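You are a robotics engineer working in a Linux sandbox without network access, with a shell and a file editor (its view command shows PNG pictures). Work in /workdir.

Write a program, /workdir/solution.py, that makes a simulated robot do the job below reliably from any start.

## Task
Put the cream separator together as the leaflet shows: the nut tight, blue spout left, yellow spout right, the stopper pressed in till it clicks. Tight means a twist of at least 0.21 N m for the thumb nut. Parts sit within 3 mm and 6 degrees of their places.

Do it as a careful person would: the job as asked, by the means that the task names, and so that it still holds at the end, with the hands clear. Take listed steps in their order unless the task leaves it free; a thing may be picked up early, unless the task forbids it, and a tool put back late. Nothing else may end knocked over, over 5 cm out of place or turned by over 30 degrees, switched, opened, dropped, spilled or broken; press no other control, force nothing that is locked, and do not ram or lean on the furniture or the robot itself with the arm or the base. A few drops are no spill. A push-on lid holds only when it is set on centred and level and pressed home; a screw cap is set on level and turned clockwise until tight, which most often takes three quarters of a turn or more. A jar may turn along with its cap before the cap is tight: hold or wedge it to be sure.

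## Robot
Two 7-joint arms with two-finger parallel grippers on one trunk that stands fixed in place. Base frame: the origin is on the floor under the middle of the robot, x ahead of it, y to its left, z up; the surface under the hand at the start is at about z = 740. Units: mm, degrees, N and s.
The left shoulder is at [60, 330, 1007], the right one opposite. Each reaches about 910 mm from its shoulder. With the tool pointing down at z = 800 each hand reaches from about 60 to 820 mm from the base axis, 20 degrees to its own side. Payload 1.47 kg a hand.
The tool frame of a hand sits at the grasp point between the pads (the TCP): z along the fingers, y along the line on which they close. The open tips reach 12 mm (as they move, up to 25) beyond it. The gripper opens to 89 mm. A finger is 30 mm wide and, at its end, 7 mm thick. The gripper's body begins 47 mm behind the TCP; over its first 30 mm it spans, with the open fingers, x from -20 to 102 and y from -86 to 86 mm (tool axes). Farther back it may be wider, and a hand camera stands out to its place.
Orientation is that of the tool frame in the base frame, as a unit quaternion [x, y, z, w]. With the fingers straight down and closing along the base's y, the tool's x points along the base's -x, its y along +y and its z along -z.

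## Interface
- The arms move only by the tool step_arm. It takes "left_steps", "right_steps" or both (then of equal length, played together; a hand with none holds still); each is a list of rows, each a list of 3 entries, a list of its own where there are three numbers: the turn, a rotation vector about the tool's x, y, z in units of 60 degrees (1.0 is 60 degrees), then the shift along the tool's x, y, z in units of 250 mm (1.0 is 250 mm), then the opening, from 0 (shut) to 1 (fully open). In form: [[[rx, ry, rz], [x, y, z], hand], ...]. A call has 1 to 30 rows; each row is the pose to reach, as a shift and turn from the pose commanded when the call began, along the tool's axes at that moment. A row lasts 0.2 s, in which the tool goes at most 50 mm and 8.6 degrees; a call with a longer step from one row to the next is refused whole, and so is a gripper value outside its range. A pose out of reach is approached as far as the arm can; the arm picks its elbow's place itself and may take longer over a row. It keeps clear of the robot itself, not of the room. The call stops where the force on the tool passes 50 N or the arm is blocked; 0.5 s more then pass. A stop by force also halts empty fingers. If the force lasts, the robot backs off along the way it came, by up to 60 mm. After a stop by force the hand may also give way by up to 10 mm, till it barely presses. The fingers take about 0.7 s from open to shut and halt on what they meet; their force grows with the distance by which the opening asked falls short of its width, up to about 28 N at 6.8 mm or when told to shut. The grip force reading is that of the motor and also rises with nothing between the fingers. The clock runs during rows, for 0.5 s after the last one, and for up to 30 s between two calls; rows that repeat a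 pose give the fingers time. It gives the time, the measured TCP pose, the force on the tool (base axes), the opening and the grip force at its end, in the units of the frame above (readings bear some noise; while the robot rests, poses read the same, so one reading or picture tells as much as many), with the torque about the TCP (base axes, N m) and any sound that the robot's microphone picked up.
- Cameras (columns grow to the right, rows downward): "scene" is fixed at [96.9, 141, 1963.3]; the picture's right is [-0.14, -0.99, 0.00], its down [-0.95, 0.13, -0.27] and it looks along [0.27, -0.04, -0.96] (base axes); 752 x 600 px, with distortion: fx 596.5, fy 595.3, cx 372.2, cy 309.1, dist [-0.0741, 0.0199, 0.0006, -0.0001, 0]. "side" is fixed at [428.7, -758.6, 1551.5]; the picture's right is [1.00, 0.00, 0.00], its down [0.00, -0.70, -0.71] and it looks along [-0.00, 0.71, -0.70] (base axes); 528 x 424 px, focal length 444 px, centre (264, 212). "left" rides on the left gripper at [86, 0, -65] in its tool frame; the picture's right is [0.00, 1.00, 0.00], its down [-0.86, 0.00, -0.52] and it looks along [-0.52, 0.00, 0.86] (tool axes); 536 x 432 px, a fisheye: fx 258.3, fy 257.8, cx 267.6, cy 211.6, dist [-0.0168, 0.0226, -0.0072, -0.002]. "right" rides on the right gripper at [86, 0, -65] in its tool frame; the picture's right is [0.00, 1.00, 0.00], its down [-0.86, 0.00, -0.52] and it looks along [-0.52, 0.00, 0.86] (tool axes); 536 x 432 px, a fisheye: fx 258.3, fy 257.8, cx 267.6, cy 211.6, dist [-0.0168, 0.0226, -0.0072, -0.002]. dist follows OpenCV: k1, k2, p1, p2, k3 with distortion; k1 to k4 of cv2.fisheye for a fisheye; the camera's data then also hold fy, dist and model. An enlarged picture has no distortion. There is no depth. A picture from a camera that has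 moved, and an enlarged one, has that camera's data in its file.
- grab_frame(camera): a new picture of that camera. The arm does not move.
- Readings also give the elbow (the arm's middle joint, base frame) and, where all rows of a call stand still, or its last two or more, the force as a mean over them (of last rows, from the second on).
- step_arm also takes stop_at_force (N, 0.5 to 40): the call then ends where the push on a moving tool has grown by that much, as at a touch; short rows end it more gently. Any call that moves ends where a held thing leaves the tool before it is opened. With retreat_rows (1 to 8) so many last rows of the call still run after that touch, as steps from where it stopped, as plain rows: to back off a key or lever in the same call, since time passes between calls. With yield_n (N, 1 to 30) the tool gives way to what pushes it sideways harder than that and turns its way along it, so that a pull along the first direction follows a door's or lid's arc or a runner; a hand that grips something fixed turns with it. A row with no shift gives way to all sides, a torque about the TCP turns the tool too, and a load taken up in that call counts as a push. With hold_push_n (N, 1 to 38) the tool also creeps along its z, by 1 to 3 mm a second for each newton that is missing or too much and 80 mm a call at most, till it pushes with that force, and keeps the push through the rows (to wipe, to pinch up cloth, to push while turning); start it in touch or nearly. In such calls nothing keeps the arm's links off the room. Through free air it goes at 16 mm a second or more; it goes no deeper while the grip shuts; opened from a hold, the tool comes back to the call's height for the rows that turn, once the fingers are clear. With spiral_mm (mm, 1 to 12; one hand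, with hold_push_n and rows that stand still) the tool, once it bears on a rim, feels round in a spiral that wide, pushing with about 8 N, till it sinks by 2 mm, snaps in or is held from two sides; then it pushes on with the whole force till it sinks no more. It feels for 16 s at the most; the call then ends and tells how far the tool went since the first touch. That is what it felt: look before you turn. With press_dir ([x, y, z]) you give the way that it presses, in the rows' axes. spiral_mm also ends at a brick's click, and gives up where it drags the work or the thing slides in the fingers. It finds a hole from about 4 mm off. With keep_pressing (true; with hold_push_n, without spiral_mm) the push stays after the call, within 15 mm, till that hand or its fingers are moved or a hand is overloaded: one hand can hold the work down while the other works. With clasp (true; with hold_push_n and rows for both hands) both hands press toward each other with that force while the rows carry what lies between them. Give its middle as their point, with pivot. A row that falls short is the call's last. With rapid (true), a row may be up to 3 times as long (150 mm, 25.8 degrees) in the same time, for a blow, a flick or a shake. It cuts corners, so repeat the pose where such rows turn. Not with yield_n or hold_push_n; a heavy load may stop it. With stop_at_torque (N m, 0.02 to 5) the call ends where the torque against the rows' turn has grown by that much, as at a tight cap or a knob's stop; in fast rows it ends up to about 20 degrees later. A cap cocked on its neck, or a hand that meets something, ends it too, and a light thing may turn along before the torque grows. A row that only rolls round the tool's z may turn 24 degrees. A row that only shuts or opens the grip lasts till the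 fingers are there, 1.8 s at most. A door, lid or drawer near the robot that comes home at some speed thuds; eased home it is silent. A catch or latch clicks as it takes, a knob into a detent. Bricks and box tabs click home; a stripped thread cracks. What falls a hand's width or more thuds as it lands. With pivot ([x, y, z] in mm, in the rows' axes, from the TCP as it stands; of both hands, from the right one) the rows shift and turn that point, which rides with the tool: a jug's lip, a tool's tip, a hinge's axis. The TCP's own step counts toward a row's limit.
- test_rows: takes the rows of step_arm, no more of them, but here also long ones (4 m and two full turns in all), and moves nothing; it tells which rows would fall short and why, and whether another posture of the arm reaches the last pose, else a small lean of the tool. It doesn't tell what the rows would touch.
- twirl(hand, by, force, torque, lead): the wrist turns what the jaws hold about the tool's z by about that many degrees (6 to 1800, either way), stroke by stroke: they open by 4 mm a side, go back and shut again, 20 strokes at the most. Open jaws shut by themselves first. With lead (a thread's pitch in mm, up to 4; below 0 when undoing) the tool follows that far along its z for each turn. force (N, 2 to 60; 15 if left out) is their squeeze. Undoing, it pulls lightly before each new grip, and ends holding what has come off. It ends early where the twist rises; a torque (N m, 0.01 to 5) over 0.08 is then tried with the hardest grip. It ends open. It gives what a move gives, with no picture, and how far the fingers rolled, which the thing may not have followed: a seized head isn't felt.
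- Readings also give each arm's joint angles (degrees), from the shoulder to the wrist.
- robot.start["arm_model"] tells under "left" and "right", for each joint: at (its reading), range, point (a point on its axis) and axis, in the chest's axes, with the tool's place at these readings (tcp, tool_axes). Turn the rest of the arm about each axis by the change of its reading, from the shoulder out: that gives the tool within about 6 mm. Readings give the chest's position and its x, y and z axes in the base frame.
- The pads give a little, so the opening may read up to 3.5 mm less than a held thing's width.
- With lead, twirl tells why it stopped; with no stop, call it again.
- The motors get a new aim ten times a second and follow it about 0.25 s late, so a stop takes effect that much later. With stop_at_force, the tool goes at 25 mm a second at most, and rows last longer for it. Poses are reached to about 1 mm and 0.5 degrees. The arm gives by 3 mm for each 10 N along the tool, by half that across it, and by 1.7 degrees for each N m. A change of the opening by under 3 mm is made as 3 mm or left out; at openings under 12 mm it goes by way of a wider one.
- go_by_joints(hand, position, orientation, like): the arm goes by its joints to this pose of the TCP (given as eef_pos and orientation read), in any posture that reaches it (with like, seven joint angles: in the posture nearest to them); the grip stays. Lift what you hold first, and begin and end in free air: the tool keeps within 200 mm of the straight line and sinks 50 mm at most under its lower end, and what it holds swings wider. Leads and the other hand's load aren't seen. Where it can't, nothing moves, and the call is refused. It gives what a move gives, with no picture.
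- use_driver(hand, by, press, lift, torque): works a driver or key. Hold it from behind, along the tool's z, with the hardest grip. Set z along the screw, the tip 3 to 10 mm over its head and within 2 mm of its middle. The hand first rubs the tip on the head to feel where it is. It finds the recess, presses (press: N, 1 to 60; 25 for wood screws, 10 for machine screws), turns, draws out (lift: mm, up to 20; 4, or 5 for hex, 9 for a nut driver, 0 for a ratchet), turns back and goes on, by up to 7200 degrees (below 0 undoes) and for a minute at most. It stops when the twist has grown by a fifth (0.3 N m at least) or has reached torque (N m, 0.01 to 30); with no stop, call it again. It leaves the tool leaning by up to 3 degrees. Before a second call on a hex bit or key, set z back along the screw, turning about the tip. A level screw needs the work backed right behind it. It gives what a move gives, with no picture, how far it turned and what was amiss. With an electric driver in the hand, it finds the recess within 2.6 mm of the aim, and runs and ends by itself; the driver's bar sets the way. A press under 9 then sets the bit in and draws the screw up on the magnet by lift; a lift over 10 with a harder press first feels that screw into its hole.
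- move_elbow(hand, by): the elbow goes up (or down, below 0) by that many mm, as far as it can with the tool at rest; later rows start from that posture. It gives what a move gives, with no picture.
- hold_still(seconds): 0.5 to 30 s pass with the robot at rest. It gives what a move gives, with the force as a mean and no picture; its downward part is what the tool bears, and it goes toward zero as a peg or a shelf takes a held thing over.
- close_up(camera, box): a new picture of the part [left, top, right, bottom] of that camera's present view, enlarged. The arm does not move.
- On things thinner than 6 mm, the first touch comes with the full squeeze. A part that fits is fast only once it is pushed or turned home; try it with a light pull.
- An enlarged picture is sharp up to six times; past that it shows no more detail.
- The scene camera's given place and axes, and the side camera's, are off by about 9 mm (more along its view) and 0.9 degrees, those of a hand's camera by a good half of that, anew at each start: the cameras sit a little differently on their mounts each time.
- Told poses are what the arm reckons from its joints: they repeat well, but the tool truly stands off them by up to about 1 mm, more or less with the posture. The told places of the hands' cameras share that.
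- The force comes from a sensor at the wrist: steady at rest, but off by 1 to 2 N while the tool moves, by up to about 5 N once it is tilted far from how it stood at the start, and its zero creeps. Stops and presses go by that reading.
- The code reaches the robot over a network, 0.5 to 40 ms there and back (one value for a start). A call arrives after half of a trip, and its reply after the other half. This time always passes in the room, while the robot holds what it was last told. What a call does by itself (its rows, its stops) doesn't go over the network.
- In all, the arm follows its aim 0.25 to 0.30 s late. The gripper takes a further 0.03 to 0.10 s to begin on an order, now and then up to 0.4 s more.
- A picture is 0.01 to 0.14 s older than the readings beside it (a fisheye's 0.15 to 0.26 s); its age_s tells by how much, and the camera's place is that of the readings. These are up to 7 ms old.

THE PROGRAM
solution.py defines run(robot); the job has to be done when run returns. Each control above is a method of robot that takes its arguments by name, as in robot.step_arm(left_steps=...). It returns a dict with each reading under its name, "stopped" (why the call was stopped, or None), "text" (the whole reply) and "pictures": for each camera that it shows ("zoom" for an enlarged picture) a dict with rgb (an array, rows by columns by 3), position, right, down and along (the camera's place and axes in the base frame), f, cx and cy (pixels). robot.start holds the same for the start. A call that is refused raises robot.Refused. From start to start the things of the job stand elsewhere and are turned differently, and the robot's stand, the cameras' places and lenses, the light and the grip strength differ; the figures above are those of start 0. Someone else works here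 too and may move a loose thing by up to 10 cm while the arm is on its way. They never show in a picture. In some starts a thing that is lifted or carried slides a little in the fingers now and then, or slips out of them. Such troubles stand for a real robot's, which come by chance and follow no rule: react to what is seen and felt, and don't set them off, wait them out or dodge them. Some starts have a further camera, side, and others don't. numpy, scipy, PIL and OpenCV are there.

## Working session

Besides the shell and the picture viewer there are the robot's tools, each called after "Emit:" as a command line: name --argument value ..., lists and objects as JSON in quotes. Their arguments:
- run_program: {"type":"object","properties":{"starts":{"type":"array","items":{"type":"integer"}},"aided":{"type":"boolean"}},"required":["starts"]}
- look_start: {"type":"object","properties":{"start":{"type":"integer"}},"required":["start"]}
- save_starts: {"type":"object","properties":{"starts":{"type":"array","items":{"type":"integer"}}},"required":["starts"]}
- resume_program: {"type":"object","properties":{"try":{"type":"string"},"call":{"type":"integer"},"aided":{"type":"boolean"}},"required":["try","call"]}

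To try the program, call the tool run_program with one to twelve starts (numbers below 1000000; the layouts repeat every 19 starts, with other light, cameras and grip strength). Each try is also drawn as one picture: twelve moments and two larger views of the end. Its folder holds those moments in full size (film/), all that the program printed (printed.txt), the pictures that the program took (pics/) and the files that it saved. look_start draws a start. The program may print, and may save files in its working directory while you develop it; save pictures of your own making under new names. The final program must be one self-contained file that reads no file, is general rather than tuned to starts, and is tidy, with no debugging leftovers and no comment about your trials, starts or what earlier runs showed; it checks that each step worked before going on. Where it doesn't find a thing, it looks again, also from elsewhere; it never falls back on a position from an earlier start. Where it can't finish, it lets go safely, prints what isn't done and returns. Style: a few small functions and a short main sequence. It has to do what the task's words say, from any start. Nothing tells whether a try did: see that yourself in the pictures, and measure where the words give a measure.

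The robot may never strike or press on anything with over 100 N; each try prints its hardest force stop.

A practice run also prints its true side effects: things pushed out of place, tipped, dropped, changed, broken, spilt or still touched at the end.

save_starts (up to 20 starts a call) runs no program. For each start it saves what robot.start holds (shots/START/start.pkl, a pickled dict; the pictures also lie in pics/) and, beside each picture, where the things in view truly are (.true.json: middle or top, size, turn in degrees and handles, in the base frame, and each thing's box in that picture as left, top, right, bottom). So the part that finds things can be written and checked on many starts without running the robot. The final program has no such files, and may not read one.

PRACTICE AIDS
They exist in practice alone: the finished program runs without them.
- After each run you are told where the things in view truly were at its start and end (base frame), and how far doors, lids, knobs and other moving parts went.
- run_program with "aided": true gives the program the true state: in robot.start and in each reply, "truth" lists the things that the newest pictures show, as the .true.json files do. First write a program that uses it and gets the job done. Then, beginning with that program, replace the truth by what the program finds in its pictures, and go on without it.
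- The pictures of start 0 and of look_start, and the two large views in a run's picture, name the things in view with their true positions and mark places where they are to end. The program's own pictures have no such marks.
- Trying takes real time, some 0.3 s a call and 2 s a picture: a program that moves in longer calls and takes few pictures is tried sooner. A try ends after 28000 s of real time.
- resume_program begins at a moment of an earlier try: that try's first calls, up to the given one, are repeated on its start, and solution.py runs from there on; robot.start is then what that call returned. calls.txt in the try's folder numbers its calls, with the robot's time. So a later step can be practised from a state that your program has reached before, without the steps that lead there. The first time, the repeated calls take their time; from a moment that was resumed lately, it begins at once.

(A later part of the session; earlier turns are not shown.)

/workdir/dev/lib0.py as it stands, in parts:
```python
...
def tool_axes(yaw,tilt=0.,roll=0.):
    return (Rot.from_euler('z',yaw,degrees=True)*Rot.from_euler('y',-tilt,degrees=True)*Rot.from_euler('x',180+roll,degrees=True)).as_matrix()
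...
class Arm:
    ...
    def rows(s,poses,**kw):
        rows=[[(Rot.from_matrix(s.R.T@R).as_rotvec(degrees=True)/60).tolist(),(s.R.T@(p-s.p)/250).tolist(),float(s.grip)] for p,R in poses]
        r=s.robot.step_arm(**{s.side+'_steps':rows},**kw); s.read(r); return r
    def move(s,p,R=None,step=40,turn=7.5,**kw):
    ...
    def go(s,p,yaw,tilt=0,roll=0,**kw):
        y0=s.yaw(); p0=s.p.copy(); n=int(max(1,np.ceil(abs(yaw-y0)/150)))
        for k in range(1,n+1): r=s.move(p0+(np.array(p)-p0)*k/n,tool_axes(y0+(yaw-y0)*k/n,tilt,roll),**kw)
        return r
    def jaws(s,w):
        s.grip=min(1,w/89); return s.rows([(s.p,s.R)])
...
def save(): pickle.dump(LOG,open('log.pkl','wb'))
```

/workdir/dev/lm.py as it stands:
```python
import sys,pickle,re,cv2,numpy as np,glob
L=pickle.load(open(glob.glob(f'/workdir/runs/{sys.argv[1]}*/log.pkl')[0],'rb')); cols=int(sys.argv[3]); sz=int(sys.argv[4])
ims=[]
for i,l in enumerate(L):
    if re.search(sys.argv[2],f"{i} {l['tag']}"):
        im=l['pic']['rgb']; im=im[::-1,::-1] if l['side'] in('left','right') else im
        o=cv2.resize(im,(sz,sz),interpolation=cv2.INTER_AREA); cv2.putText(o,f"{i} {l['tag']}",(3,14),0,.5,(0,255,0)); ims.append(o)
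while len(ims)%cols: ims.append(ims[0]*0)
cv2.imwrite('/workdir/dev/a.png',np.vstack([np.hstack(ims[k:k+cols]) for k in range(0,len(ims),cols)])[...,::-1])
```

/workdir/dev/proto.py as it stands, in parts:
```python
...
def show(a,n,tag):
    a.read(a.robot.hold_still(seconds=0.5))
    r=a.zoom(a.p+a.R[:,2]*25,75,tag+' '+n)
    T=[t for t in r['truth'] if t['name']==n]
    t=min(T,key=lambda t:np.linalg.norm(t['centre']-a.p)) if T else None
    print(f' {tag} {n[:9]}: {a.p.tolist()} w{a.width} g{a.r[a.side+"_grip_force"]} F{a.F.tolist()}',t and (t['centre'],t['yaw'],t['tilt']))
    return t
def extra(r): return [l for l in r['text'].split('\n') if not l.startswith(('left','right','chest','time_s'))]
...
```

```bash
cd /workdir; head -22 runs/007_start2/printed.txt; python3 dev/lm.py 007 '(grip52|lift52|lift49|grip44|grip0) rubber|(over|down) (blue|float|milk)|up milk' 4 400
```

```text
 grip54 rubber ri: [362.6, -43.3, 763.4] w54.4 g1.3 F[0.1, 0.0, 0.0] ([363.0, -44.0, 744.0], -144.0, 0)
 lift54 rubber ri: [363.4, -44.2, 790.2] w54.1 g0.1 F[-0.2, 0.1, -0.1] ([362.0, -44.0, 744.0], -144.0, 0)
 grip52 rubber ri: [362.8, -43.9, 763.4] w52.7 g0.7 F[0.0, 0.2, 0.5] ([363.0, -45.0, 744.0], -144.0, 0)
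 lift52 rubber ri: [363.2, -44.2, 790.4] w52.0 g0.2 F[0.1, 0.0, 0.5] ([363.0, -44.0, 744.0], -143.0, 0)
 grip49 rubber ri: [362.1, -44.5, 763.4] w50.0 g1.2 F[-0.4, 0.2, 0.3] ([363.0, -44.0, 744.0], -143.0, 0)
 lift49 rubber ri: [363.3, -43.7, 790.0] w49.3 g0.0 F[-0.4, 0.2, 0.4] ([365.0, -44.0, 744.0], -143.0, 0)
 grip44 rubber ri: [362.8, -44.3, 763.4] w45.2 g1.0 F[-0.3, 0.2, 0.4] ([364.0, -44.0, 744.0], -142.0, 0)
 lift44 rubber ri: [363.0, -44.1, 790.1] w44.5 g0.0 F[-0.7, -0.1, 0.3] ([364.0, -44.0, 744.0], -140.0, 0)
   stopped in row 1 (left hand): the force on the tool passed its limit at 50 N (the readings
 grip0 rubber ri: [363.4, -45.3, 764.8] w25.8 g27.9 F[1.1, 1.2, 3.1] ([364.0, -45.0, 744.0], -141.0, 0)
 lift0 rubber ri: [363.0, -43.5, 788.7] w25.8 g28.1 F[-0.2, -0.1, -0.3] ([364.0, -43.0, 768.0], -141.0, 0)
 above blue spou: [281.3, -289.6, 849.4] w21.8 g0.1 F[0.0, -0.3, 0.1] ([333.0, -322.0, 765.0], -91.0, 0)
 grip blue spou: [282.9, -289.6, 798.4] w9.2 g28.0 F[0.6, 0.0, 1.1] ([332.0, -322.0, 766.0], -90.0, 0)
 lift blue spou: [282.0, -290.1, 828.7] w9.2 g27.9 F[0.0, -0.2, -0.9] ([330.0, -322.0, 793.0], -90.0, 4)
 over blue spou: [531.1, -99.2, 949.3] w9.2 g28.3 F[0.0, -0.2, -0.6] ([483.0, -68.0, 914.0], 91.0, 4)
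   stopped in row 21 (right hand): the force on the tool changed by as much as was asked; the
 down blue spou: [531.2, -99.2, 852.4] w9.2 g27.2 F[0.3, 0.1, 0.7] ([482.0, -68.0, 818.0], 90.0, 3)
 open blue spou: [531.8, -99.0, 853.6] w20.1 g0.1 F[2.9, 0.9, 0.9] ([481.0, -67.0, 816.0], 88.0, 0)
 up blue spou: [530.8, -99.5, 967.3] w20.4 g0.0 F[0.2, 0.1, -0.2] ([481.0, -67.0, 816.0], 88.0, 0)
 above yellow sp: [628.0, -218.8, 846.0] w20.4 g0.0 F[0.2, -0.1, 0.0] ([675.0, -225.0, 764.0], -86.0, 0)
 grip yellow sp: [628.5, -218.5, 795.8] w9.2 g27.7 F[0.2, 0.2, 0.6] ([674.0, -225.0, 765.0], -84.0, 1)
 lift yellow sp: [628.7, -219.0, 824.7] w9.2 g28.1 F[0.2, -0.3, -0.9] ([673.0, -226.0, 792.0], -84.0, 4)
```

View /workdir/dev/a.png

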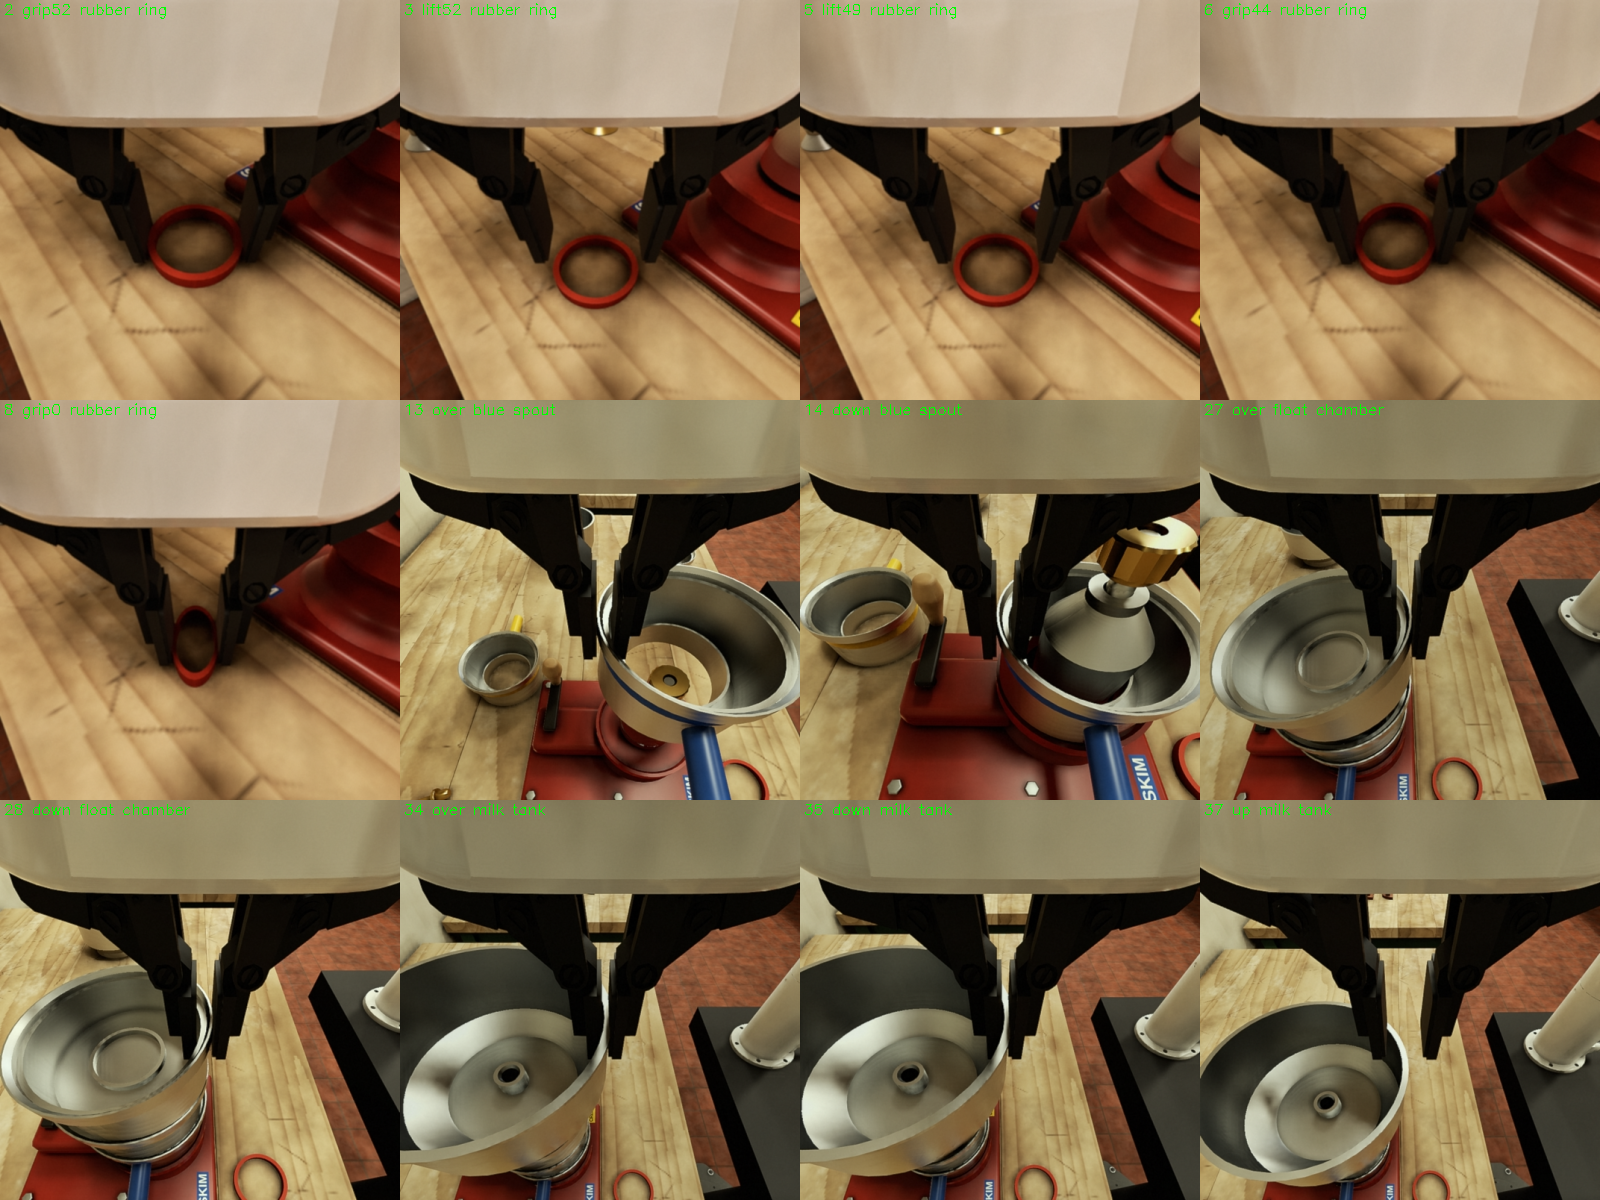

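```bash
cd /workdir
cat dev/lib0.py dev/proto.py - > solution.py <<'E'
def run(robot):
    L,Rr=Arm(robot,'left'),Arm(robot,'right')
    B=np.array([479.3,-100]); n='tank stopper'
    try:
      Rr.go([400,-350,1080],90)
      L.grip=.35; yaw=-158.3; R=tool_axes(yaw,-15); S=np.array([739,-17.5,750.5]); off=np.array([0,0,20.])
      L.go(S-R@off+[-60,60,250],yaw,-15); L.go(S-R@off+[0,0,40],yaw,-15); show(L,n,'above'); print(L.q,L.err); L.go(S-R@off,yaw,-15,step=10); L.jaws(0); show(L,n,'grip')
      L.move(L.p+[0,0,30]); show(L,n,'lift'); L.move(L.p+[-60,60,150])
      H=np.array([420,200,920]); u=np.array([0,-1,1])/2**.5
      L.go([480,250,950],0,0)
      R=tool_axes(90,-60); L.go(H-R@off,90,-60); L.go(H-R@off,90,-60); show(L,n,'offer'); print(L.q,L.err)
      Rr.grip=.5; Rr.go([420,0,1080],90,30)
      for roll in (0,):
        Rr.go(H+u*120,90,45); print(Rr.q,Rr.err); show(Rr,n,'near')
      Rr.go(H+u*80,90,45); Rr.go(H+u*54,90,45,step=5,stop_at_force=5); print(Rr.q,Rr.err); show(Rr,n,'at'); Rr.jaws(0); show(Rr,n,'grip'); print(L.F); L.jaws(35); L.move(L.p-L.R[:,2]*60); show(Rr,n,'taken')
      L.go([400,450,1050],0,0)
      Rr.go([420,150,1080],90,0); Rr.go([*B,1080],90); t=show(Rr,n,'over'); d=B-np.array(t['centre'][:2]); Rr.go([*(B+d),1035],90); show(Rr,n,'over')
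      r=Rr.go([*(B+d),1005],90,step=2,stop_at_force=4); print(extra(r));show(Rr,n,'down')
      for f in (10,20,30,38):
          r=Rr.rows([(Rr.p,Rr.R)]*8,hold_push_n=f); print(f,extra(r),r['right_ft_force'],[k for k in r if not k.startswith(('left','right'))]); show(Rr,n,'press')
      Rr.jaws(40); Rr.move(Rr.p+[0,0,60]); show(Rr,n,'up')
    finally: save()
E
```

```text
(no output)
```

Emit:
resume_program --try "007_start2" --call 404 --aided true

```text
start 2: the program ran to its end; ended at 644 s after 63 calls; force stops 1, the hardest at 50 N; side effects: none; picture: runs/008_start2/film.png
truly, at the start (base frame, mm): bowl foot middle [323.0, -156.0, 755.0], turned 61.0 degrees; rubber ring middle [363.0, -44.0, 744.0], turned -146.0 degrees; steel cone middle [353.0, 120.0, 749.0], turned -47.0 degrees; steel cone middle [379.0, 252.0, 749.0], turned 75.0 degrees; steel cone middle [469.0, 18.0, 749.0], turned -43.0 degrees; brass cone middle [510.0, 125.0, 749.0], turned -126.0 degrees; bowl hood middle [343.0, 350.0, 768.0], turned -161.0 degrees; blue spout middle [333.0, -322.0, 765.0], turned -91.0 degrees; yellow spout middle [675.0, -225.0, 764.0], turned -86.0 degrees; float chamber middle [385.0, -502.0, 761.0], turned -69.0 degrees; milk float middle [657.0, 48.0, 751.0], turned 136.0 degrees; milk tank middle [622.0, -565.0, 777.0], turned 163.0 degrees; thumb nut middle [541.0, 18.0, 747.0], turned -43.0 degrees; tank stopper middle [741.0, -15.0, 750.0], turned -83.0 degrees; tap block middle [620.0, 160.0, 751.0], turned -90.0 degrees
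truly, at the end (base frame, mm): rubber ring middle [364.0, -44.0, 744.0], turned -141.0 degrees; steel cone middle [330.0, 230.0, 749.0], turned 87.0 degrees; brass cone middle [512.0, 127.0, 749.0], turned -140.0 degrees; blue spout middle [480.0, -68.0, 816.0], turned 89.0 degrees; yellow spout middle [479.0, -134.0, 859.0], turned -92.0 degrees; float chamber middle [481.0, -103.0, 898.0], turned -70.0 degrees; milk float middle [657.0, 48.0, 751.0], turned 136.0 degrees; milk tank middle [482.0, -104.0, 951.0], turned 162.0 degrees; tank stopper middle [475.0, -113.0, 940.0], turned -17.0 degrees; tap block middle [620.0, 160.0, 751.0], turned -90.0 degrees
.0], 111.0, 43)
[0.8, -4.7, -13.8, 142.2, 59.3, 75.4, 43.2] ([0.4, 0.1, 0.4], np.float64(0.31))
[13.5, 2.1, 30.3, 121.1, 55.6, 37.1, -86.6] ([-0.1, 0.2, -0.6], np.float64(0.33))
 near tank stop: [420.0, 114.9, 1004.2] w44.9 g0.0 F[0.3, -0.3, -0.3] ([421.0, 198.0, 921.0], 111.0, 43)
[18.0, 13.2, 32.6, 117.4, 55.5, 26.6, -87.8] ([0.3, 0.4, 0.2], np.float64(0.28))
 at tank stop: [420.4, 161.8, 958.3] w44.9 g0.0 F[0.2, -0.3, -0.4] ([421.0, 198.0, 921.0], 111.0, 43)
 grip tank stop: [420.6, 161.8, 958.3] w21.8 g27.9 F[1.1, -0.4, -0.4] ([421.0, 198.0, 921.0], 111.0, 43)
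[-1.8 -0.2  2.2]
 taken tank stop: [420.0, 161.9, 958.7] w21.8 g28.1 F[0.3, -0.3, -0.4] ([420.0, 198.0, 922.0], 111.0, 43)
 over tank stop: [479.5, -99.9, 1080.5] w21.8 g27.4 F[0.2, 0.2, -0.5] ([479.0, -94.0, 1029.0], 105.0, 11)
 over tank stop: [480.4, -105.3, 1034.9] w21.8 g27.3 F[0.1, 0.0, -0.6] ([480.0, -100.0, 984.0], 106.0, 11)
   stopped in row 6 (right hand): the force on the tool changed by as much as was asked; the 
['stops so far: 1, the hardest at 50 N', "stopped in row 6 (right hand): the force on the tool changed by as much as was asked; the commanded pose now lies on the row's line, as far along as the tool got"]
 down tank stop: [479.7, -105.7, 1029.3] w21.8 g28.2 F[0.2, -0.2, 0.1] ([480.0, -100.0, 979.0], 106.0, 11)
10 ['stops so far: 1, the hardest at 50 N'] [-2.2, -1.7, 9.4] ['stopped', 'text', 'time_s', 'chest position', 'chest axes', 'stops so far', 'truth', 'pictures']
 press tank stop: [480.3, -105.4, 1029.5] w21.8 g27.9 F[-2.0, -1.7, 9.3] ([480.0, -100.0, 979.0], 106.0, 11)
20 ['stops so far: 1, the hardest at 50 N'] [-1.9, -2.4, 18.9] ['stopped', 'text', 'time_s', 'chest position', 'chest axes', 'stops so far', 'truth', 'pictures']
 press tank stop: [481.4, -105.3, 1029.0] w21.8 g28.0 F[-1.9, -2.7, 19.4] ([481.0, -99.0, 978.0], 105.0, 11)
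30 ['stops so far: 1, the hardest at 50 N'] [-3.0, -4.0, 26.4] ['stopped', 'text', 'time_s', 'chest position', 'chest axes', 'stops so far', 'truth', 'pictures']
 press tank stop: [482.1, -105.2, 1020.3] w21.8 g27.4 F[-3.1, -3.7, 25.9] ([482.0, -100.0, 978.0], 100.0, 12)
38 ['stops so far: 1, the hardest at 50 N'] [0.3, -3.9, 16.2] ['stopped', 'text', 'time_s', 'chest position', 'chest axes', 'stops so far', 'truth', 'pictures']
 press tank stop: [482.1, -106.3, 985.4] w24.8 g24.2 F[-1.2, -3.2, 13.2] ([482.0, -104.0, 978.0], 99.0, 18)
 up tank stop: [480.1, -105.6, 1035.8] w40.1 g0.1 F[0.1, 0.2, -0.3] ([475.0, -113.0, 940.0], -17.0, 97)
```

```bash
cd /workdir; head -5 runs/008_start2/printed.txt; tail -32 runs/008_start2/calls.txt | tr '\n' ';'
cat dev/lib0.py dev/proto.py - > solution.py <<'E'
def run(robot):
    L,Rr=Arm(robot,'left'),Arm(robot,'right'); Rr.grip=0
    B=np.array([479.3,-100]); n='tank stopper'
    try:
      Rr.go([*B,1060],90,-11); t=show(Rr,n,'over'); d=B-np.array(t['centre'][:2]); Rr.go([*(B+d),1038],90,-11); show(Rr,n,'over')
      r=Rr.go([*(B+d),1005],90,-11,step=2,stop_at_force=4); print(extra(r));show(Rr,n,'down')
      Rr.jaws(40); Rr.move(Rr.p+[0,0,30]); show(Rr,n,'up'); Rr.jaws(0); Rr.go([*B,Rr.p[2]],90); Rr.go([*B,1020],90,step=2,stop_at_force=3); show(Rr,n,'touch')
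      for f in (10,20,30,38):
          r=Rr.rows([(Rr.p,Rr.R)]*8,hold_push_n=f); print(f,extra(r),r['right_ft_force'],[k for k in r if not k.startswith(('left','right'))]); show(Rr,n,'press')
      Rr.move(Rr.p+[0,0,40]); Rr.jaws(70); show(Rr,n,'up')
    finally: save()
E
```

```text
 above tank stop: [734.3, -19.4, 809.9] w31.3 g0.1 F[0.3, 0.2, 0.3] ([741.0, -15.0, 750.0], -83.0, 88)
[27.3, 70.0, 9.9, 36.5, -23.1, 65.6, -120.1] ([-0.1, 0.4, -0.7], np.float64(0.21))
 grip tank stop: [734.6, -19.7, 769.4] w6.8 g28.4 F[0.2, 0.2, 0.2] ([742.0, -17.0, 750.0], -76.0, 88)
 lift tank stop: [733.8, -19.2, 798.6] w6.8 g27.6 F[0.1, -0.1, -0.5] ([741.0, -16.0, 779.0], -76.0, 88)
 offer tank stop: [420.4, 217.4, 930.4] w6.8 g27.6 F[-1.8, -0.2, 2.2] ([421.0, 198.0, 922.0], 111.0, 43)
436 612.2 s close_up;437 613.1 s step_arm;438 614.0 s step_arm;439 615.0 s hold_still;440 615.0 s close_up;441 618.4 s step_arm;442 620.4 s step_arm;443 622.4 s step_arm;444 623.4 s hold_still;445 623.4 s close_up;446 624.3 s step_arm;447 625.3 s hold_still;448 625.3 s close_up;449 626.9 s step_arm;450 627.9 s hold_still;451 627.9 s close_up;452 630.1 s step_arm;453 631.1 s hold_still;454 631.1 s close_up;455 633.2 s step_arm;456 634.2 s hold_still;457 634.2 s close_up;458 636.3 s step_arm;459 637.3 s hold_still;460 637.3 s close_up;461 639.5 s step_arm;462 640.5 s hold_still;463 640.5 s close_up;464 641.8 s step_arm;465 642.7 s step_arm;466 643.7 s hold_still;467 643.7 s close_up;
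```

```bash
cd /workdir; python3 dev/lm.py 008 '(above|lift|near|grip|taken|over) ' 4 400
```

```text
(no output)
```

View /workdir/dev/a.png

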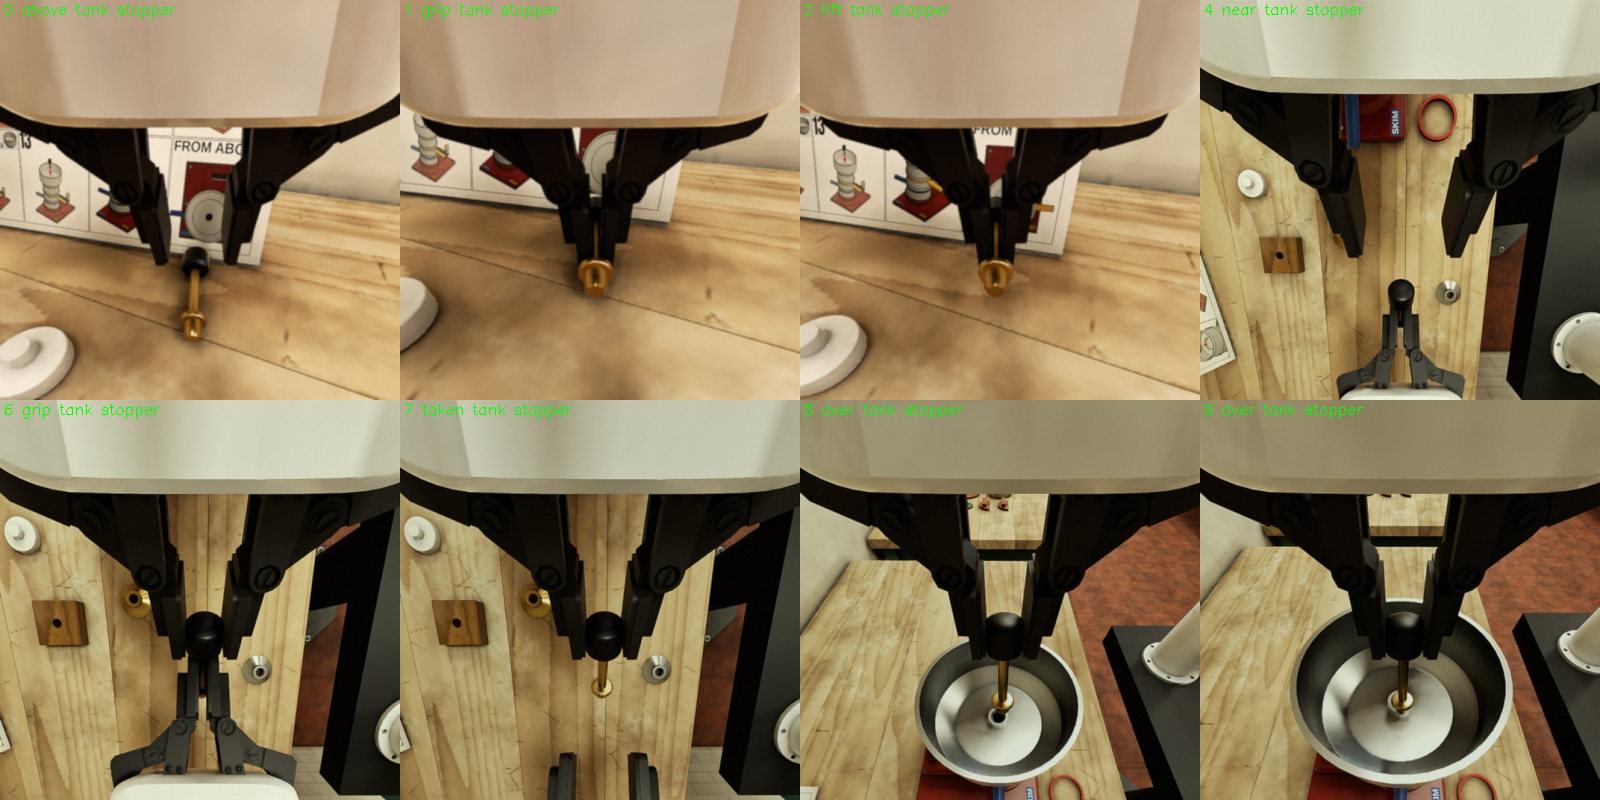

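Emit:
resume_program --try "008_start2" --call 444 --aided true

```text
start 2: the program ran to its end; ended at 656 s after 36 calls; force stops 0; side effects: none; picture: runs/009_start2/film.png
truly, at the start (base frame, mm): bowl foot middle [323.0, -156.0, 755.0], turned 61.0 degrees; rubber ring middle [363.0, -44.0, 744.0], turned -146.0 degrees; steel cone middle [353.0, 120.0, 749.0], turned -47.0 degrees; steel cone middle [379.0, 252.0, 749.0], turned 75.0 degrees; steel cone middle [469.0, 18.0, 749.0], turned -43.0 degrees; brass cone middle [510.0, 125.0, 749.0], turned -126.0 degrees; bowl hood middle [343.0, 350.0, 768.0], turned -161.0 degrees; blue spout middle [333.0, -322.0, 765.0], turned -91.0 degrees; yellow spout middle [675.0, -225.0, 764.0], turned -86.0 degrees; float chamber middle [385.0, -502.0, 761.0], turned -69.0 degrees; milk float middle [657.0, 48.0, 751.0], turned 136.0 degrees; milk tank middle [622.0, -565.0, 777.0], turned 163.0 degrees; thumb nut middle [541.0, 18.0, 747.0], turned -43.0 degrees; tank stopper middle [741.0, -15.0, 750.0], turned -83.0 degrees; tap block middle [620.0, 160.0, 751.0], turned -90.0 degrees
truly, at the end (base frame, mm): rubber ring middle [364.0, -44.0, 744.0], turned -141.0 degrees; steel cone middle [330.0, 230.0, 749.0], turned 87.0 degrees; brass cone middle [512.0, 127.0, 749.0], turned -140.0 degrees; blue spout middle [480.0, -68.0, 816.0], turned 89.0 degrees; yellow spout middle [479.0, -134.0, 859.0], turned -92.0 degrees; float chamber middle [481.0, -103.0, 898.0], turned -70.0 degrees; milk float middle [657.0, 48.0, 751.0], turned 136.0 degrees; milk tank middle [482.0, -103.0, 951.0], turned 162.0 degrees; tank stopper middle [493.0, -124.0, 947.0], turned -166.0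 degrees; tap block middle [620.0, 160.0, 751.0], turned -90.0 degrees
 over tank stop: [479.9, -100.0, 1060.0] w21.8 g28.0 F[0.1, 0.0, -0.5] ([480.0, -104.0, 1009.0], 106.0, 0)
 over tank stop: [477.9, -95.8, 1037.9] w21.8 g27.8 F[0.3, 0.1, -0.5] ([478.0, -100.0, 987.0], 105.0, 0)
   stopped in row 7 (right hand): the force on the tool changed by as much as was asked; the 
['stops so far: 1, the hardest at 50 N', "stopped in row 7 (right hand): the force on the tool changed by as much as was asked; the commanded pose now lies on the row's line, as far along as the tool got"]
 down tank stop: [478.1, -96.1, 1029.6] w21.8 g27.8 F[0.2, 0.1, -0.1] ([478.0, -100.0, 979.0], 105.0, 1)
 up tank stop: [478.2, -96.2, 1059.6] w40.5 g0.1 F[0.2, 0.0, -0.1] ([494.0, -129.0, 958.0], 155.0, 64)
 touch tank stop: [479.7, -99.5, 1020.2] w0.0 g20.1 F[0.2, 0.1, -0.2] ([494.0, -129.0, 958.0], 155.0, 64)
10 ['stops so far: 1, the hardest at 50 N'] [0.2, 0.1, -0.2] ['stopped', 'text', 'time_s', 'chest position', 'chest axes', 'stops so far', 'truth', 'pictures']
 press tank stop: [479.5, -99.7, 985.8] w0.0 g20.3 F[0.2, 0.1, 0.0] ([494.0, -129.0, 958.0], 155.0, 64)
20 ['stops so far: 1, the hardest at 50 N'] [-4.4, -1.9, 20.4] ['stopped', 'text', 'time_s', 'chest position', 'chest axes', 'stops so far', 'truth', 'pictures']
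 press tank stop: [481.8, -98.3, 978.4] w0.0 g22.4 F[-4.2, -1.9, 20.5] ([495.0, -128.0, 958.0], 136.0, 64)
30 ['stops so far: 1, the hardest at 50 N'] [-6.4, -3.5, 29.6] ['stopped', 'text', 'time_s', 'chest position', 'chest axes', 'stops so far', 'truth', 'pictures']
 press tank stop: [482.1, -98.2, 978.3] w0.0 g21.8 F[-6.4, -3.4, 29.4] ([495.0, -128.0, 958.0], 133.0, 64)
38 ['stops so far: 1, the hardest at 50 N'] [-9.7, -5.3, 37.4] ['stopped', 'text', 'time_s', 'chest position', 'chest axes', 'stops so far', 'truth', 'pictures']
 press tank stop: [482.7, -97.9, 978.1] w0.0 g21.7 F[-9.5, -5.2, 37.3] ([495.0, -128.0, 958.0], 129.0, 64)
 up tank stop: [480.2, -99.9, 992.4] w70.0 g0.0 F[0.3, 0.0, -0.2] ([493.0, -124.0, 947.0], -166.0, 86)
```

```bash
cd /workdir; cat dev/lib0.py dev/proto.py - > solution.py <<'E'
def run(robot):
    L,Rr=Arm(robot,'left'),Arm(robot,'right'); Rr.grip=0
    B=np.array([479.3,-100]); n='tank stopper'
    try:
      Rr.go([*B,1060],90,-11); t=show(Rr,'milk tank','over'); d=np.array([0,4.])
      for o in ([0,0],[1.2,0],[2.4,0],[-1.2,0],[0,1.2],[0,-1.2],[0,-2.4],[0,2.4]):
        Rr.go([*(B+d+o),1045],90,-11);Rr.go([*(B+d+o),1034],90,-11)
        r=Rr.go([*(B+d+o),1015],90,-11,step=1,stop_at_force=4); show(Rr,n,f'down{o}')
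      Rr.go([*(B+d),1034],90,-11)
      r=Rr.rows([(Rr.p,Rr.R)]*5,hold_push_n=15,spiral_mm=4,press_dir=(Rr.R.T@[0,0,-1]).tolist()); print(extra(r),r['right_ft_force'],[k for k in r if not k.startswith(('left','right'))]); show(Rr,n,'spiral')
      Rr.jaws(40); Rr.move(Rr.p+[0,0,30]); show(Rr,n,'up'); Rr.jaws(0); Rr.go([*B,Rr.p[2]],90); Rr.go([*B,1020],90,step=2,stop_at_force=3); show(Rr,n,'touch')
      for f in (20,30,38):
          r=Rr.rows([(Rr.p,Rr.R)]*8,hold_push_n=f); print(f,extra(r),r['right_ft_force']); show(Rr,n,'press')
      Rr.move(Rr.p+[0,0,40]); Rr.jaws(70); show(Rr,n,'up')
    finally: save()
E
```

```text
(no output)
```

Emit:
resume_program --try "008_start2" --call 444 --aided true

```text
start 2: the program ran to its end; ended at 708 s after 71 calls; force stops 0; side effects: none; picture: runs/010_start2/film.png
truly, at the start (base frame, mm): bowl foot middle [323.0, -156.0, 755.0], turned 61.0 degrees; rubber ring middle [363.0, -44.0, 744.0], turned -146.0 degrees; steel cone middle [353.0, 120.0, 749.0], turned -47.0 degrees; steel cone middle [379.0, 252.0, 749.0], turned 75.0 degrees; steel cone middle [469.0, 18.0, 749.0], turned -43.0 degrees; brass cone middle [510.0, 125.0, 749.0], turned -126.0 degrees; bowl hood middle [343.0, 350.0, 768.0], turned -161.0 degrees; blue spout middle [333.0, -322.0, 765.0], turned -91.0 degrees; yellow spout middle [675.0, -225.0, 764.0], turned -86.0 degrees; float chamber middle [385.0, -502.0, 761.0], turned -69.0 degrees; milk float middle [657.0, 48.0, 751.0], turned 136.0 degrees; milk tank middle [622.0, -565.0, 777.0], turned 163.0 degrees; thumb nut middle [541.0, 18.0, 747.0], turned -43.0 degrees; tank stopper middle [741.0, -15.0, 750.0], turned -83.0 degrees; tap block middle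 [620.0, 160.0, 751.0], turned -90.0 degrees
truly, at the end (base frame, mm): rubber ring middle [364.0, -44.0, 744.0], turned -141.0 degrees; steel cone middle [330.0, 230.0, 749.0], turned 87.0 degrees; brass cone middle [512.0, 127.0, 749.0], turned -140.0 degrees; blue spout middle [480.0, -68.0, 816.0], turned 89.0 degrees; yellow spout middle [480.0, -134.0, 859.0], turned -92.0 degrees; float chamber middle [482.0, -101.0, 898.0], turned -68.0 degrees; milk float middle [657.0, 48.0, 751.0], turned 136.0 degrees; milk tank middle [481.0, -101.0, 951.0], turned 165.0 degrees; tank stopper middle [481.0, -101.0, 968.0], turned 103.0 degrees; tap block middle [620.0, 160.0, 751.0], turned -90.0 degrees
n the tool changed by as much as was asked; the 
 down[2.4, 0] tank stop: [482.0, -95.3, 1029.8] w21.8 g27.7 F[0.2, -0.1, 0.2] ([482.0, -99.0, 979.0], 105.0, 0)
   stopped in row 9 (right hand): the force on the tool changed by as much as was asked; the 
 down[-1.2, 0] tank stop: [478.3, -96.1, 1029.6] w21.8 g27.9 F[0.3, 0.1, 0.0] ([478.0, -100.0, 979.0], 105.0, 1)
   stopped in row 9 (right hand): the force on the tool changed by as much as was asked; the 
 down[0, 1.2] tank stop: [478.7, -94.6, 1029.6] w21.8 g28.4 F[0.2, 0.0, -0.2] ([479.0, -98.0, 979.0], 105.0, 0)
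   stopped in row 19 (right hand): the force on the tool changed by as much as was asked; the
 down[0, -1.2] tank stop: [480.1, -97.1, 1019.8] w21.8 g28.1 F[0.1, 0.0, 0.4] ([480.0, -102.0, 969.0], 105.0, 2)
   stopped in row 20 (right hand): the force on the tool changed by as much as was asked; the
 down[0, -2.4] tank stop: [479.5, -98.2, 1019.8] w21.8 g27.8 F[0.1, -0.2, 0.4] ([480.0, -103.0, 969.0], 105.0, 1)
   stopped in row 8 (right hand): the force on the tool changed by as much as was asked; the 
 down[0, 2.4] tank stop: [480.0, -93.7, 1029.7] w21.8 g27.9 F[-0.1, 0.0, 0.1] ([480.0, -98.0, 979.0], 105.0, 1)
['the right tool went since the first touch: [-0.9, 0.4, -1.2]', 'stops so far: 1, the hardest at 50 N'] [2.3, -1.1, 6.2] ['stopped', 'text', 'time_s', 'the right tool went since the first touch', 'chest position', 'chest axes', 'stops so far', 'truth', 'pictures']
 spiral tank stop: [478.3, -95.1, 1018.0] w21.8 g28.0 F[1.9, -1.6, 8.1] ([479.0, -100.0, 968.0], 102.0, 2)
 up tank stop: [476.5, -94.6, 1042.9] w40.5 g0.1 F[0.4, -0.2, -0.5] ([480.0, -101.0, 969.0], 103.0, 0)
   stopped in row 6 (right hand): the force on the tool changed by as much as was asked; the 
 touch tank stop: [479.8, -100.6, 1034.4] w0.0 g20.0 F[0.0, -0.2, -0.2] ([480.0, -101.0, 969.0], 103.0, 0)
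20 ['heard: snap', 'stops so far: 1, the hardest at 50 N'] [-4.3, -3.4, 19.9]
 press tank stop: [480.8, -99.6, 1033.5] w0.0 g22.1 F[-4.4, -3.3, 19.9] ([481.0, -100.0, 968.0], 103.0, 0)
30 ['stops so far: 1, the hardest at 50 N'] [-6.0, -4.9, 29.8]
 press tank stop: [480.8, -99.5, 1033.4] w0.0 g22.4 F[-6.0, -4.8, 29.8] ([482.0, -100.0, 968.0], 103.0, 0)
38 ['stops so far: 1, the hardest at 50 N'] [-8.1, -5.0, 38.2]
 press tank stop: [481.3, -99.2, 1033.4] w0.0 g21.3 F[-8.1, -4.9, 38.0] ([482.0, -100.0, 968.0], 103.0, 1)
 up tank stop: [480.3, -100.5, 1046.5] w70.0 g0.1 F[0.4, 0.2, -0.3] ([481.0, -101.0, 968.0], 103.0, 0)
```

```bash
cd /workdir; grep -v '^   stopped' runs/010_start2/printed.txt | head -10;  python3 dev/lm.py 010 '^(0|1|2|9|10|15) ' 3 536
```

```text
 over milk tank: [479.9, -100.3, 1060.0] w21.8 g27.5 F[0.3, -0.1, -0.5] ([482.0, -104.0, 951.0], 162.0, 0)
 down[0, 0] tank stop: [479.7, -95.7, 1029.7] w21.8 g27.4 F[0.4, 0.1, -0.2] ([480.0, -100.0, 979.0], 105.0, 0)
 down[1.2, 0] tank stop: [479.8, -95.7, 1029.5] w21.8 g28.5 F[0.2, 0.0, 0.2] ([480.0, -100.0, 979.0], 105.0, 0)
 down[2.4, 0] tank stop: [482.0, -95.3, 1029.8] w21.8 g27.7 F[0.2, -0.1, 0.2] ([482.0, -99.0, 979.0], 105.0, 0)
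 down[-1.2, 0] tank stop: [478.3, -96.1, 1029.6] w21.8 g27.9 F[0.3, 0.1, 0.0] ([478.0, -100.0, 979.0], 105.0, 1)
 down[0, 1.2] tank stop: [478.7, -94.6, 1029.6] w21.8 g28.4 F[0.2, 0.0, -0.2] ([479.0, -98.0, 979.0], 105.0, 0)
 down[0, -1.2] tank stop: [480.1, -97.1, 1019.8] w21.8 g28.1 F[0.1, 0.0, 0.4] ([480.0, -102.0, 969.0], 105.0, 2)
 down[0, -2.4] tank stop: [479.5, -98.2, 1019.8] w21.8 g27.8 F[0.1, -0.2, 0.4] ([480.0, -103.0, 969.0], 105.0, 1)
 down[0, 2.4] tank stop: [480.0, -93.7, 1029.7] w21.8 g27.9 F[-0.1, 0.0, 0.1] ([480.0, -98.0, 979.0], 105.0, 1)
['the right tool went since the first touch: [-0.9, 0.4, -1.2]', 'stops so far: 1, the hardest at 50 N'] [2.3, -1.1, 6.2] ['stopped', 'text', 'time_s', 'the right tool went since the first touch', 'chest position', 'chest axes', 'stops so far', 'truth', 'pictures']
```

View /workdir/dev/a.png

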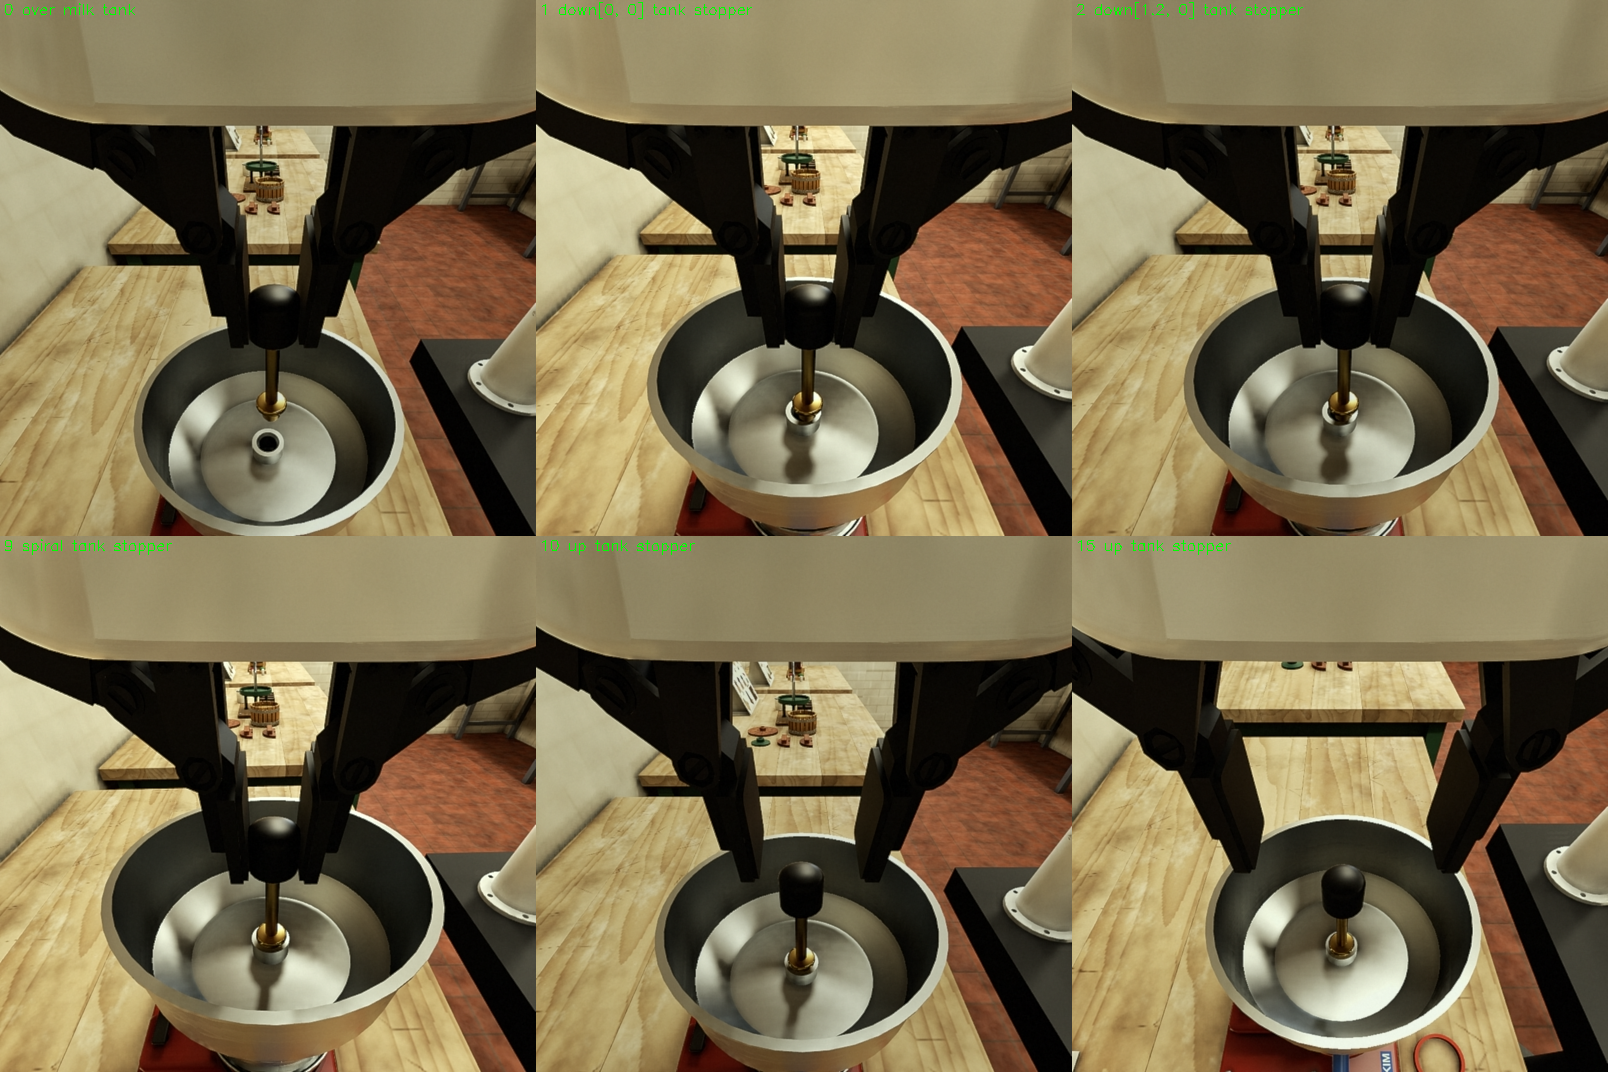

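```bash
cd /workdir
cat dev/lib0.py dev/proto.py - > solution.py <<'E'
def run(robot):
    for k in range(8):
        print([(t['name'][:6],t['centre'],t['yaw'],t['tilt']) for t in robot.grab_frame(camera='right')['truth'] if t['centre'][2]>800 and t['size'][0]>100])
        robot.hold_still(seconds=10)
E
grep -n . runs/006_start2/calls.txt | sed -n 50,62p
```

```text
50:50 58.2 s hold_still
51:51 58.2 s close_up
52:52 60.1 s step_arm
53:53 61.1 s hold_still
54:54 61.1 s close_up
55:55 61.9 s step_arm
56:56 63.3 s step_arm
57:57 64.4 s step_arm
58:58 65.4 s hold_still
59:59 65.4 s close_up
60:60 67.1 s step_arm
61:61 68.2 s step_arm
62:62 69.2 s hold_still
```

Emit:
resume_program --try "007_start2" --call 404 --aided true

```text
start 2: the program ran to its end; ended at 655 s after 16 calls; force stops 0; side effects: none; picture: runs/011_start2/film.png
truly, at the start (base frame, mm): bowl foot middle [323.0, -156.0, 755.0], turned 61.0 degrees; rubber ring middle [363.0, -44.0, 744.0], turned -146.0 degrees; steel cone middle [353.0, 120.0, 749.0], turned -47.0 degrees; steel cone middle [379.0, 252.0, 749.0], turned 75.0 degrees; steel cone middle [469.0, 18.0, 749.0], turned -43.0 degrees; brass cone middle [510.0, 125.0, 749.0], turned -126.0 degrees; bowl hood middle [343.0, 350.0, 768.0], turned -161.0 degrees; blue spout middle [333.0, -322.0, 765.0], turned -91.0 degrees; yellow spout middle [675.0, -225.0, 764.0], turned -86.0 degrees; float chamber middle [385.0, -502.0, 761.0], turned -69.0 degrees; milk float middle [657.0, 48.0, 751.0], turned 136.0 degrees; milk tank middle [622.0, -565.0, 777.0], turned 163.0 degrees; thumb nut middle [541.0, 18.0, 747.0], turned -43.0 degrees; tank stopper middle [741.0, -15.0, 750.0], turned -83.0 degrees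; tap block middle [620.0, 160.0, 751.0], turned -90.0 degrees
truly, at the end (base frame, mm): rubber ring middle [364.0, -44.0, 744.0], turned -141.0 degrees; steel cone middle [330.0, 230.0, 749.0], turned 87.0 degrees; brass cone middle [512.0, 127.0, 749.0], turned -140.0 degrees; blue spout middle [479.0, -68.0, 816.0], turned 89.0 degrees; yellow spout middle [477.0, -132.0, 859.0], turned -90.0 degrees; float chamber middle [479.0, -100.0, 898.0], turned -69.0 degrees; milk float middle [657.0, 48.0, 751.0], turned 136.0 degrees; milk tank middle [480.0, -100.0, 951.0], turned 163.0 degrees; tank stopper middle [741.0, -15.0, 750.0], turned -83.0 degrees; tap block middle [620.0, 160.0, 751.0], turned -90.0 degrees
[('blue s', [479.0, -68.0, 816.0], 89.0, 0), ('yellow', [477.0, -132.0, 859.0], -90.0, 0), ('float ', [479.0, -100.0, 898.0], -69.0, 0), ('milk t', [480.0, -100.0, 951.0], 163.0, 0)]
[('blue s', [479.0, -68.0, 816.0], 89.0, 0), ('yellow', [477.0, -132.0, 859.0], -90.0, 0), ('float ', [479.0, -100.0, 898.0], -69.0, 0), ('milk t', [480.0, -100.0, 951.0], 163.0, 0)]
[('blue s', [479.0, -68.0, 816.0], 89.0, 0), ('yellow', [477.0, -132.0, 859.0], -90.0, 0), ('float ', [479.0, -100.0, 898.0], -69.0, 0), ('milk t', [480.0, -100.0, 951.0], 163.0, 0)]
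[('blue s', [479.0, -68.0, 816.0], 89.0, 0), ('yellow', [477.0, -132.0, 859.0], -90.0, 0), ('float ', [479.0, -100.0, 898.0], -69.0, 0), ('milk t', [480.0, -100.0, 951.0], 163.0, 0)]
[('blue s', [479.0, -68.0, 816.0], 89.0, 0), ('yellow', [477.0, -132.0, 859.0], -90.0, 0), ('float ', [479.0, -100.0, 898.0], -69.0, 0), ('milk t', [480.0, -100.0, 951.0], 163.0, 0)]
[('blue s', [479.0, -68.0, 816.0], 89.0, 0), ('yellow', [477.0, -132.0, 859.0], -90.0, 0), ('float ', [479.0, -100.0, 898.0], -69.0, 0), ('milk t', [480.0, -100.0, 951.0], 163.0, 0)]
[('blue s', [479.0, -68.0, 816.0], 89.0, 0), ('yellow', [477.0, -132.0, 859.0], -90.0, 0), ('float ', [479.0, -100.0, 898.0], -69.0, 0), ('milk t', [480.0, -100.0, 951.0], 163.0, 0)]
[('blue s', [479.0, -68.0, 816.0], 89.0, 0), ('yellow', [477.0, -132.0, 859.0], -90.0, 0), ('float ', [479.0, -100.0, 898.0], -69.0, 0), ('milk t', [480.0, -100.0, 951.0], 163.0, 0)]
```

```bash
cd /workdir; cat dev/lib0.py dev/proto.py - > solution.py <<'E'
def run(robot):
    L=Arm(robot,'left'); n='rubber ring'; B=np.array([480,-100,740.]); c=np.array([362.7,-44.2,740])
    try:
        yaw,tilt=-60,35; R=tool_axes(yaw,tilt); L.grip=20/89
        def tcp(c,h): return c+[0,0,h]-R@[-15,0,25]-R[:,1]*26.5-np.array([np.cos(np.radians(yaw)),np.sin(np.radians(yaw)),0])*2
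        L.go(tcp(c,150),yaw,tilt); L.go(tcp(c,30),yaw,tilt); show(L,n,'above'); print(L.q)
        L.go(tcp(c,5),yaw,tilt,step=5); L.go(tcp(c,-6),yaw,tilt,step=1,stop_at_force=2); print('touch',L.p-tcp(c,0)); h=(L.p-tcp(c,0))[2]+1.5
        L.go(tcp(c,h+4),yaw,tilt);L.go(tcp(c,h),yaw,tilt); L.jaws(0); show(L,n,'grip'); L.go(tcp(c,30),yaw,tilt,step=10); t=show(L,n,'lift')
        L.go(tcp(c,165),yaw,tilt); L.go(tcp(B,165),yaw,tilt); L.go(tcp(B,95),yaw,tilt,step=5,stop_at_force=3); t=show(L,n,'over'); d=np.r_[B[:2]-t['centre'][:2],0]
        L.go(tcp(B+d,85),yaw,tilt); L.go(tcp(B+d,62),yaw,tilt,step=1,stop_at_force=2); show(L,n,'down')
        L.move(L.p+[0,0,2.5]); L.jaws(13); show(L,n,'open'); L.go(tcp(B+d,165),yaw,tilt,step=10); show(L,n,'up')
    finally: save()
E
```

```text
(no output)
```

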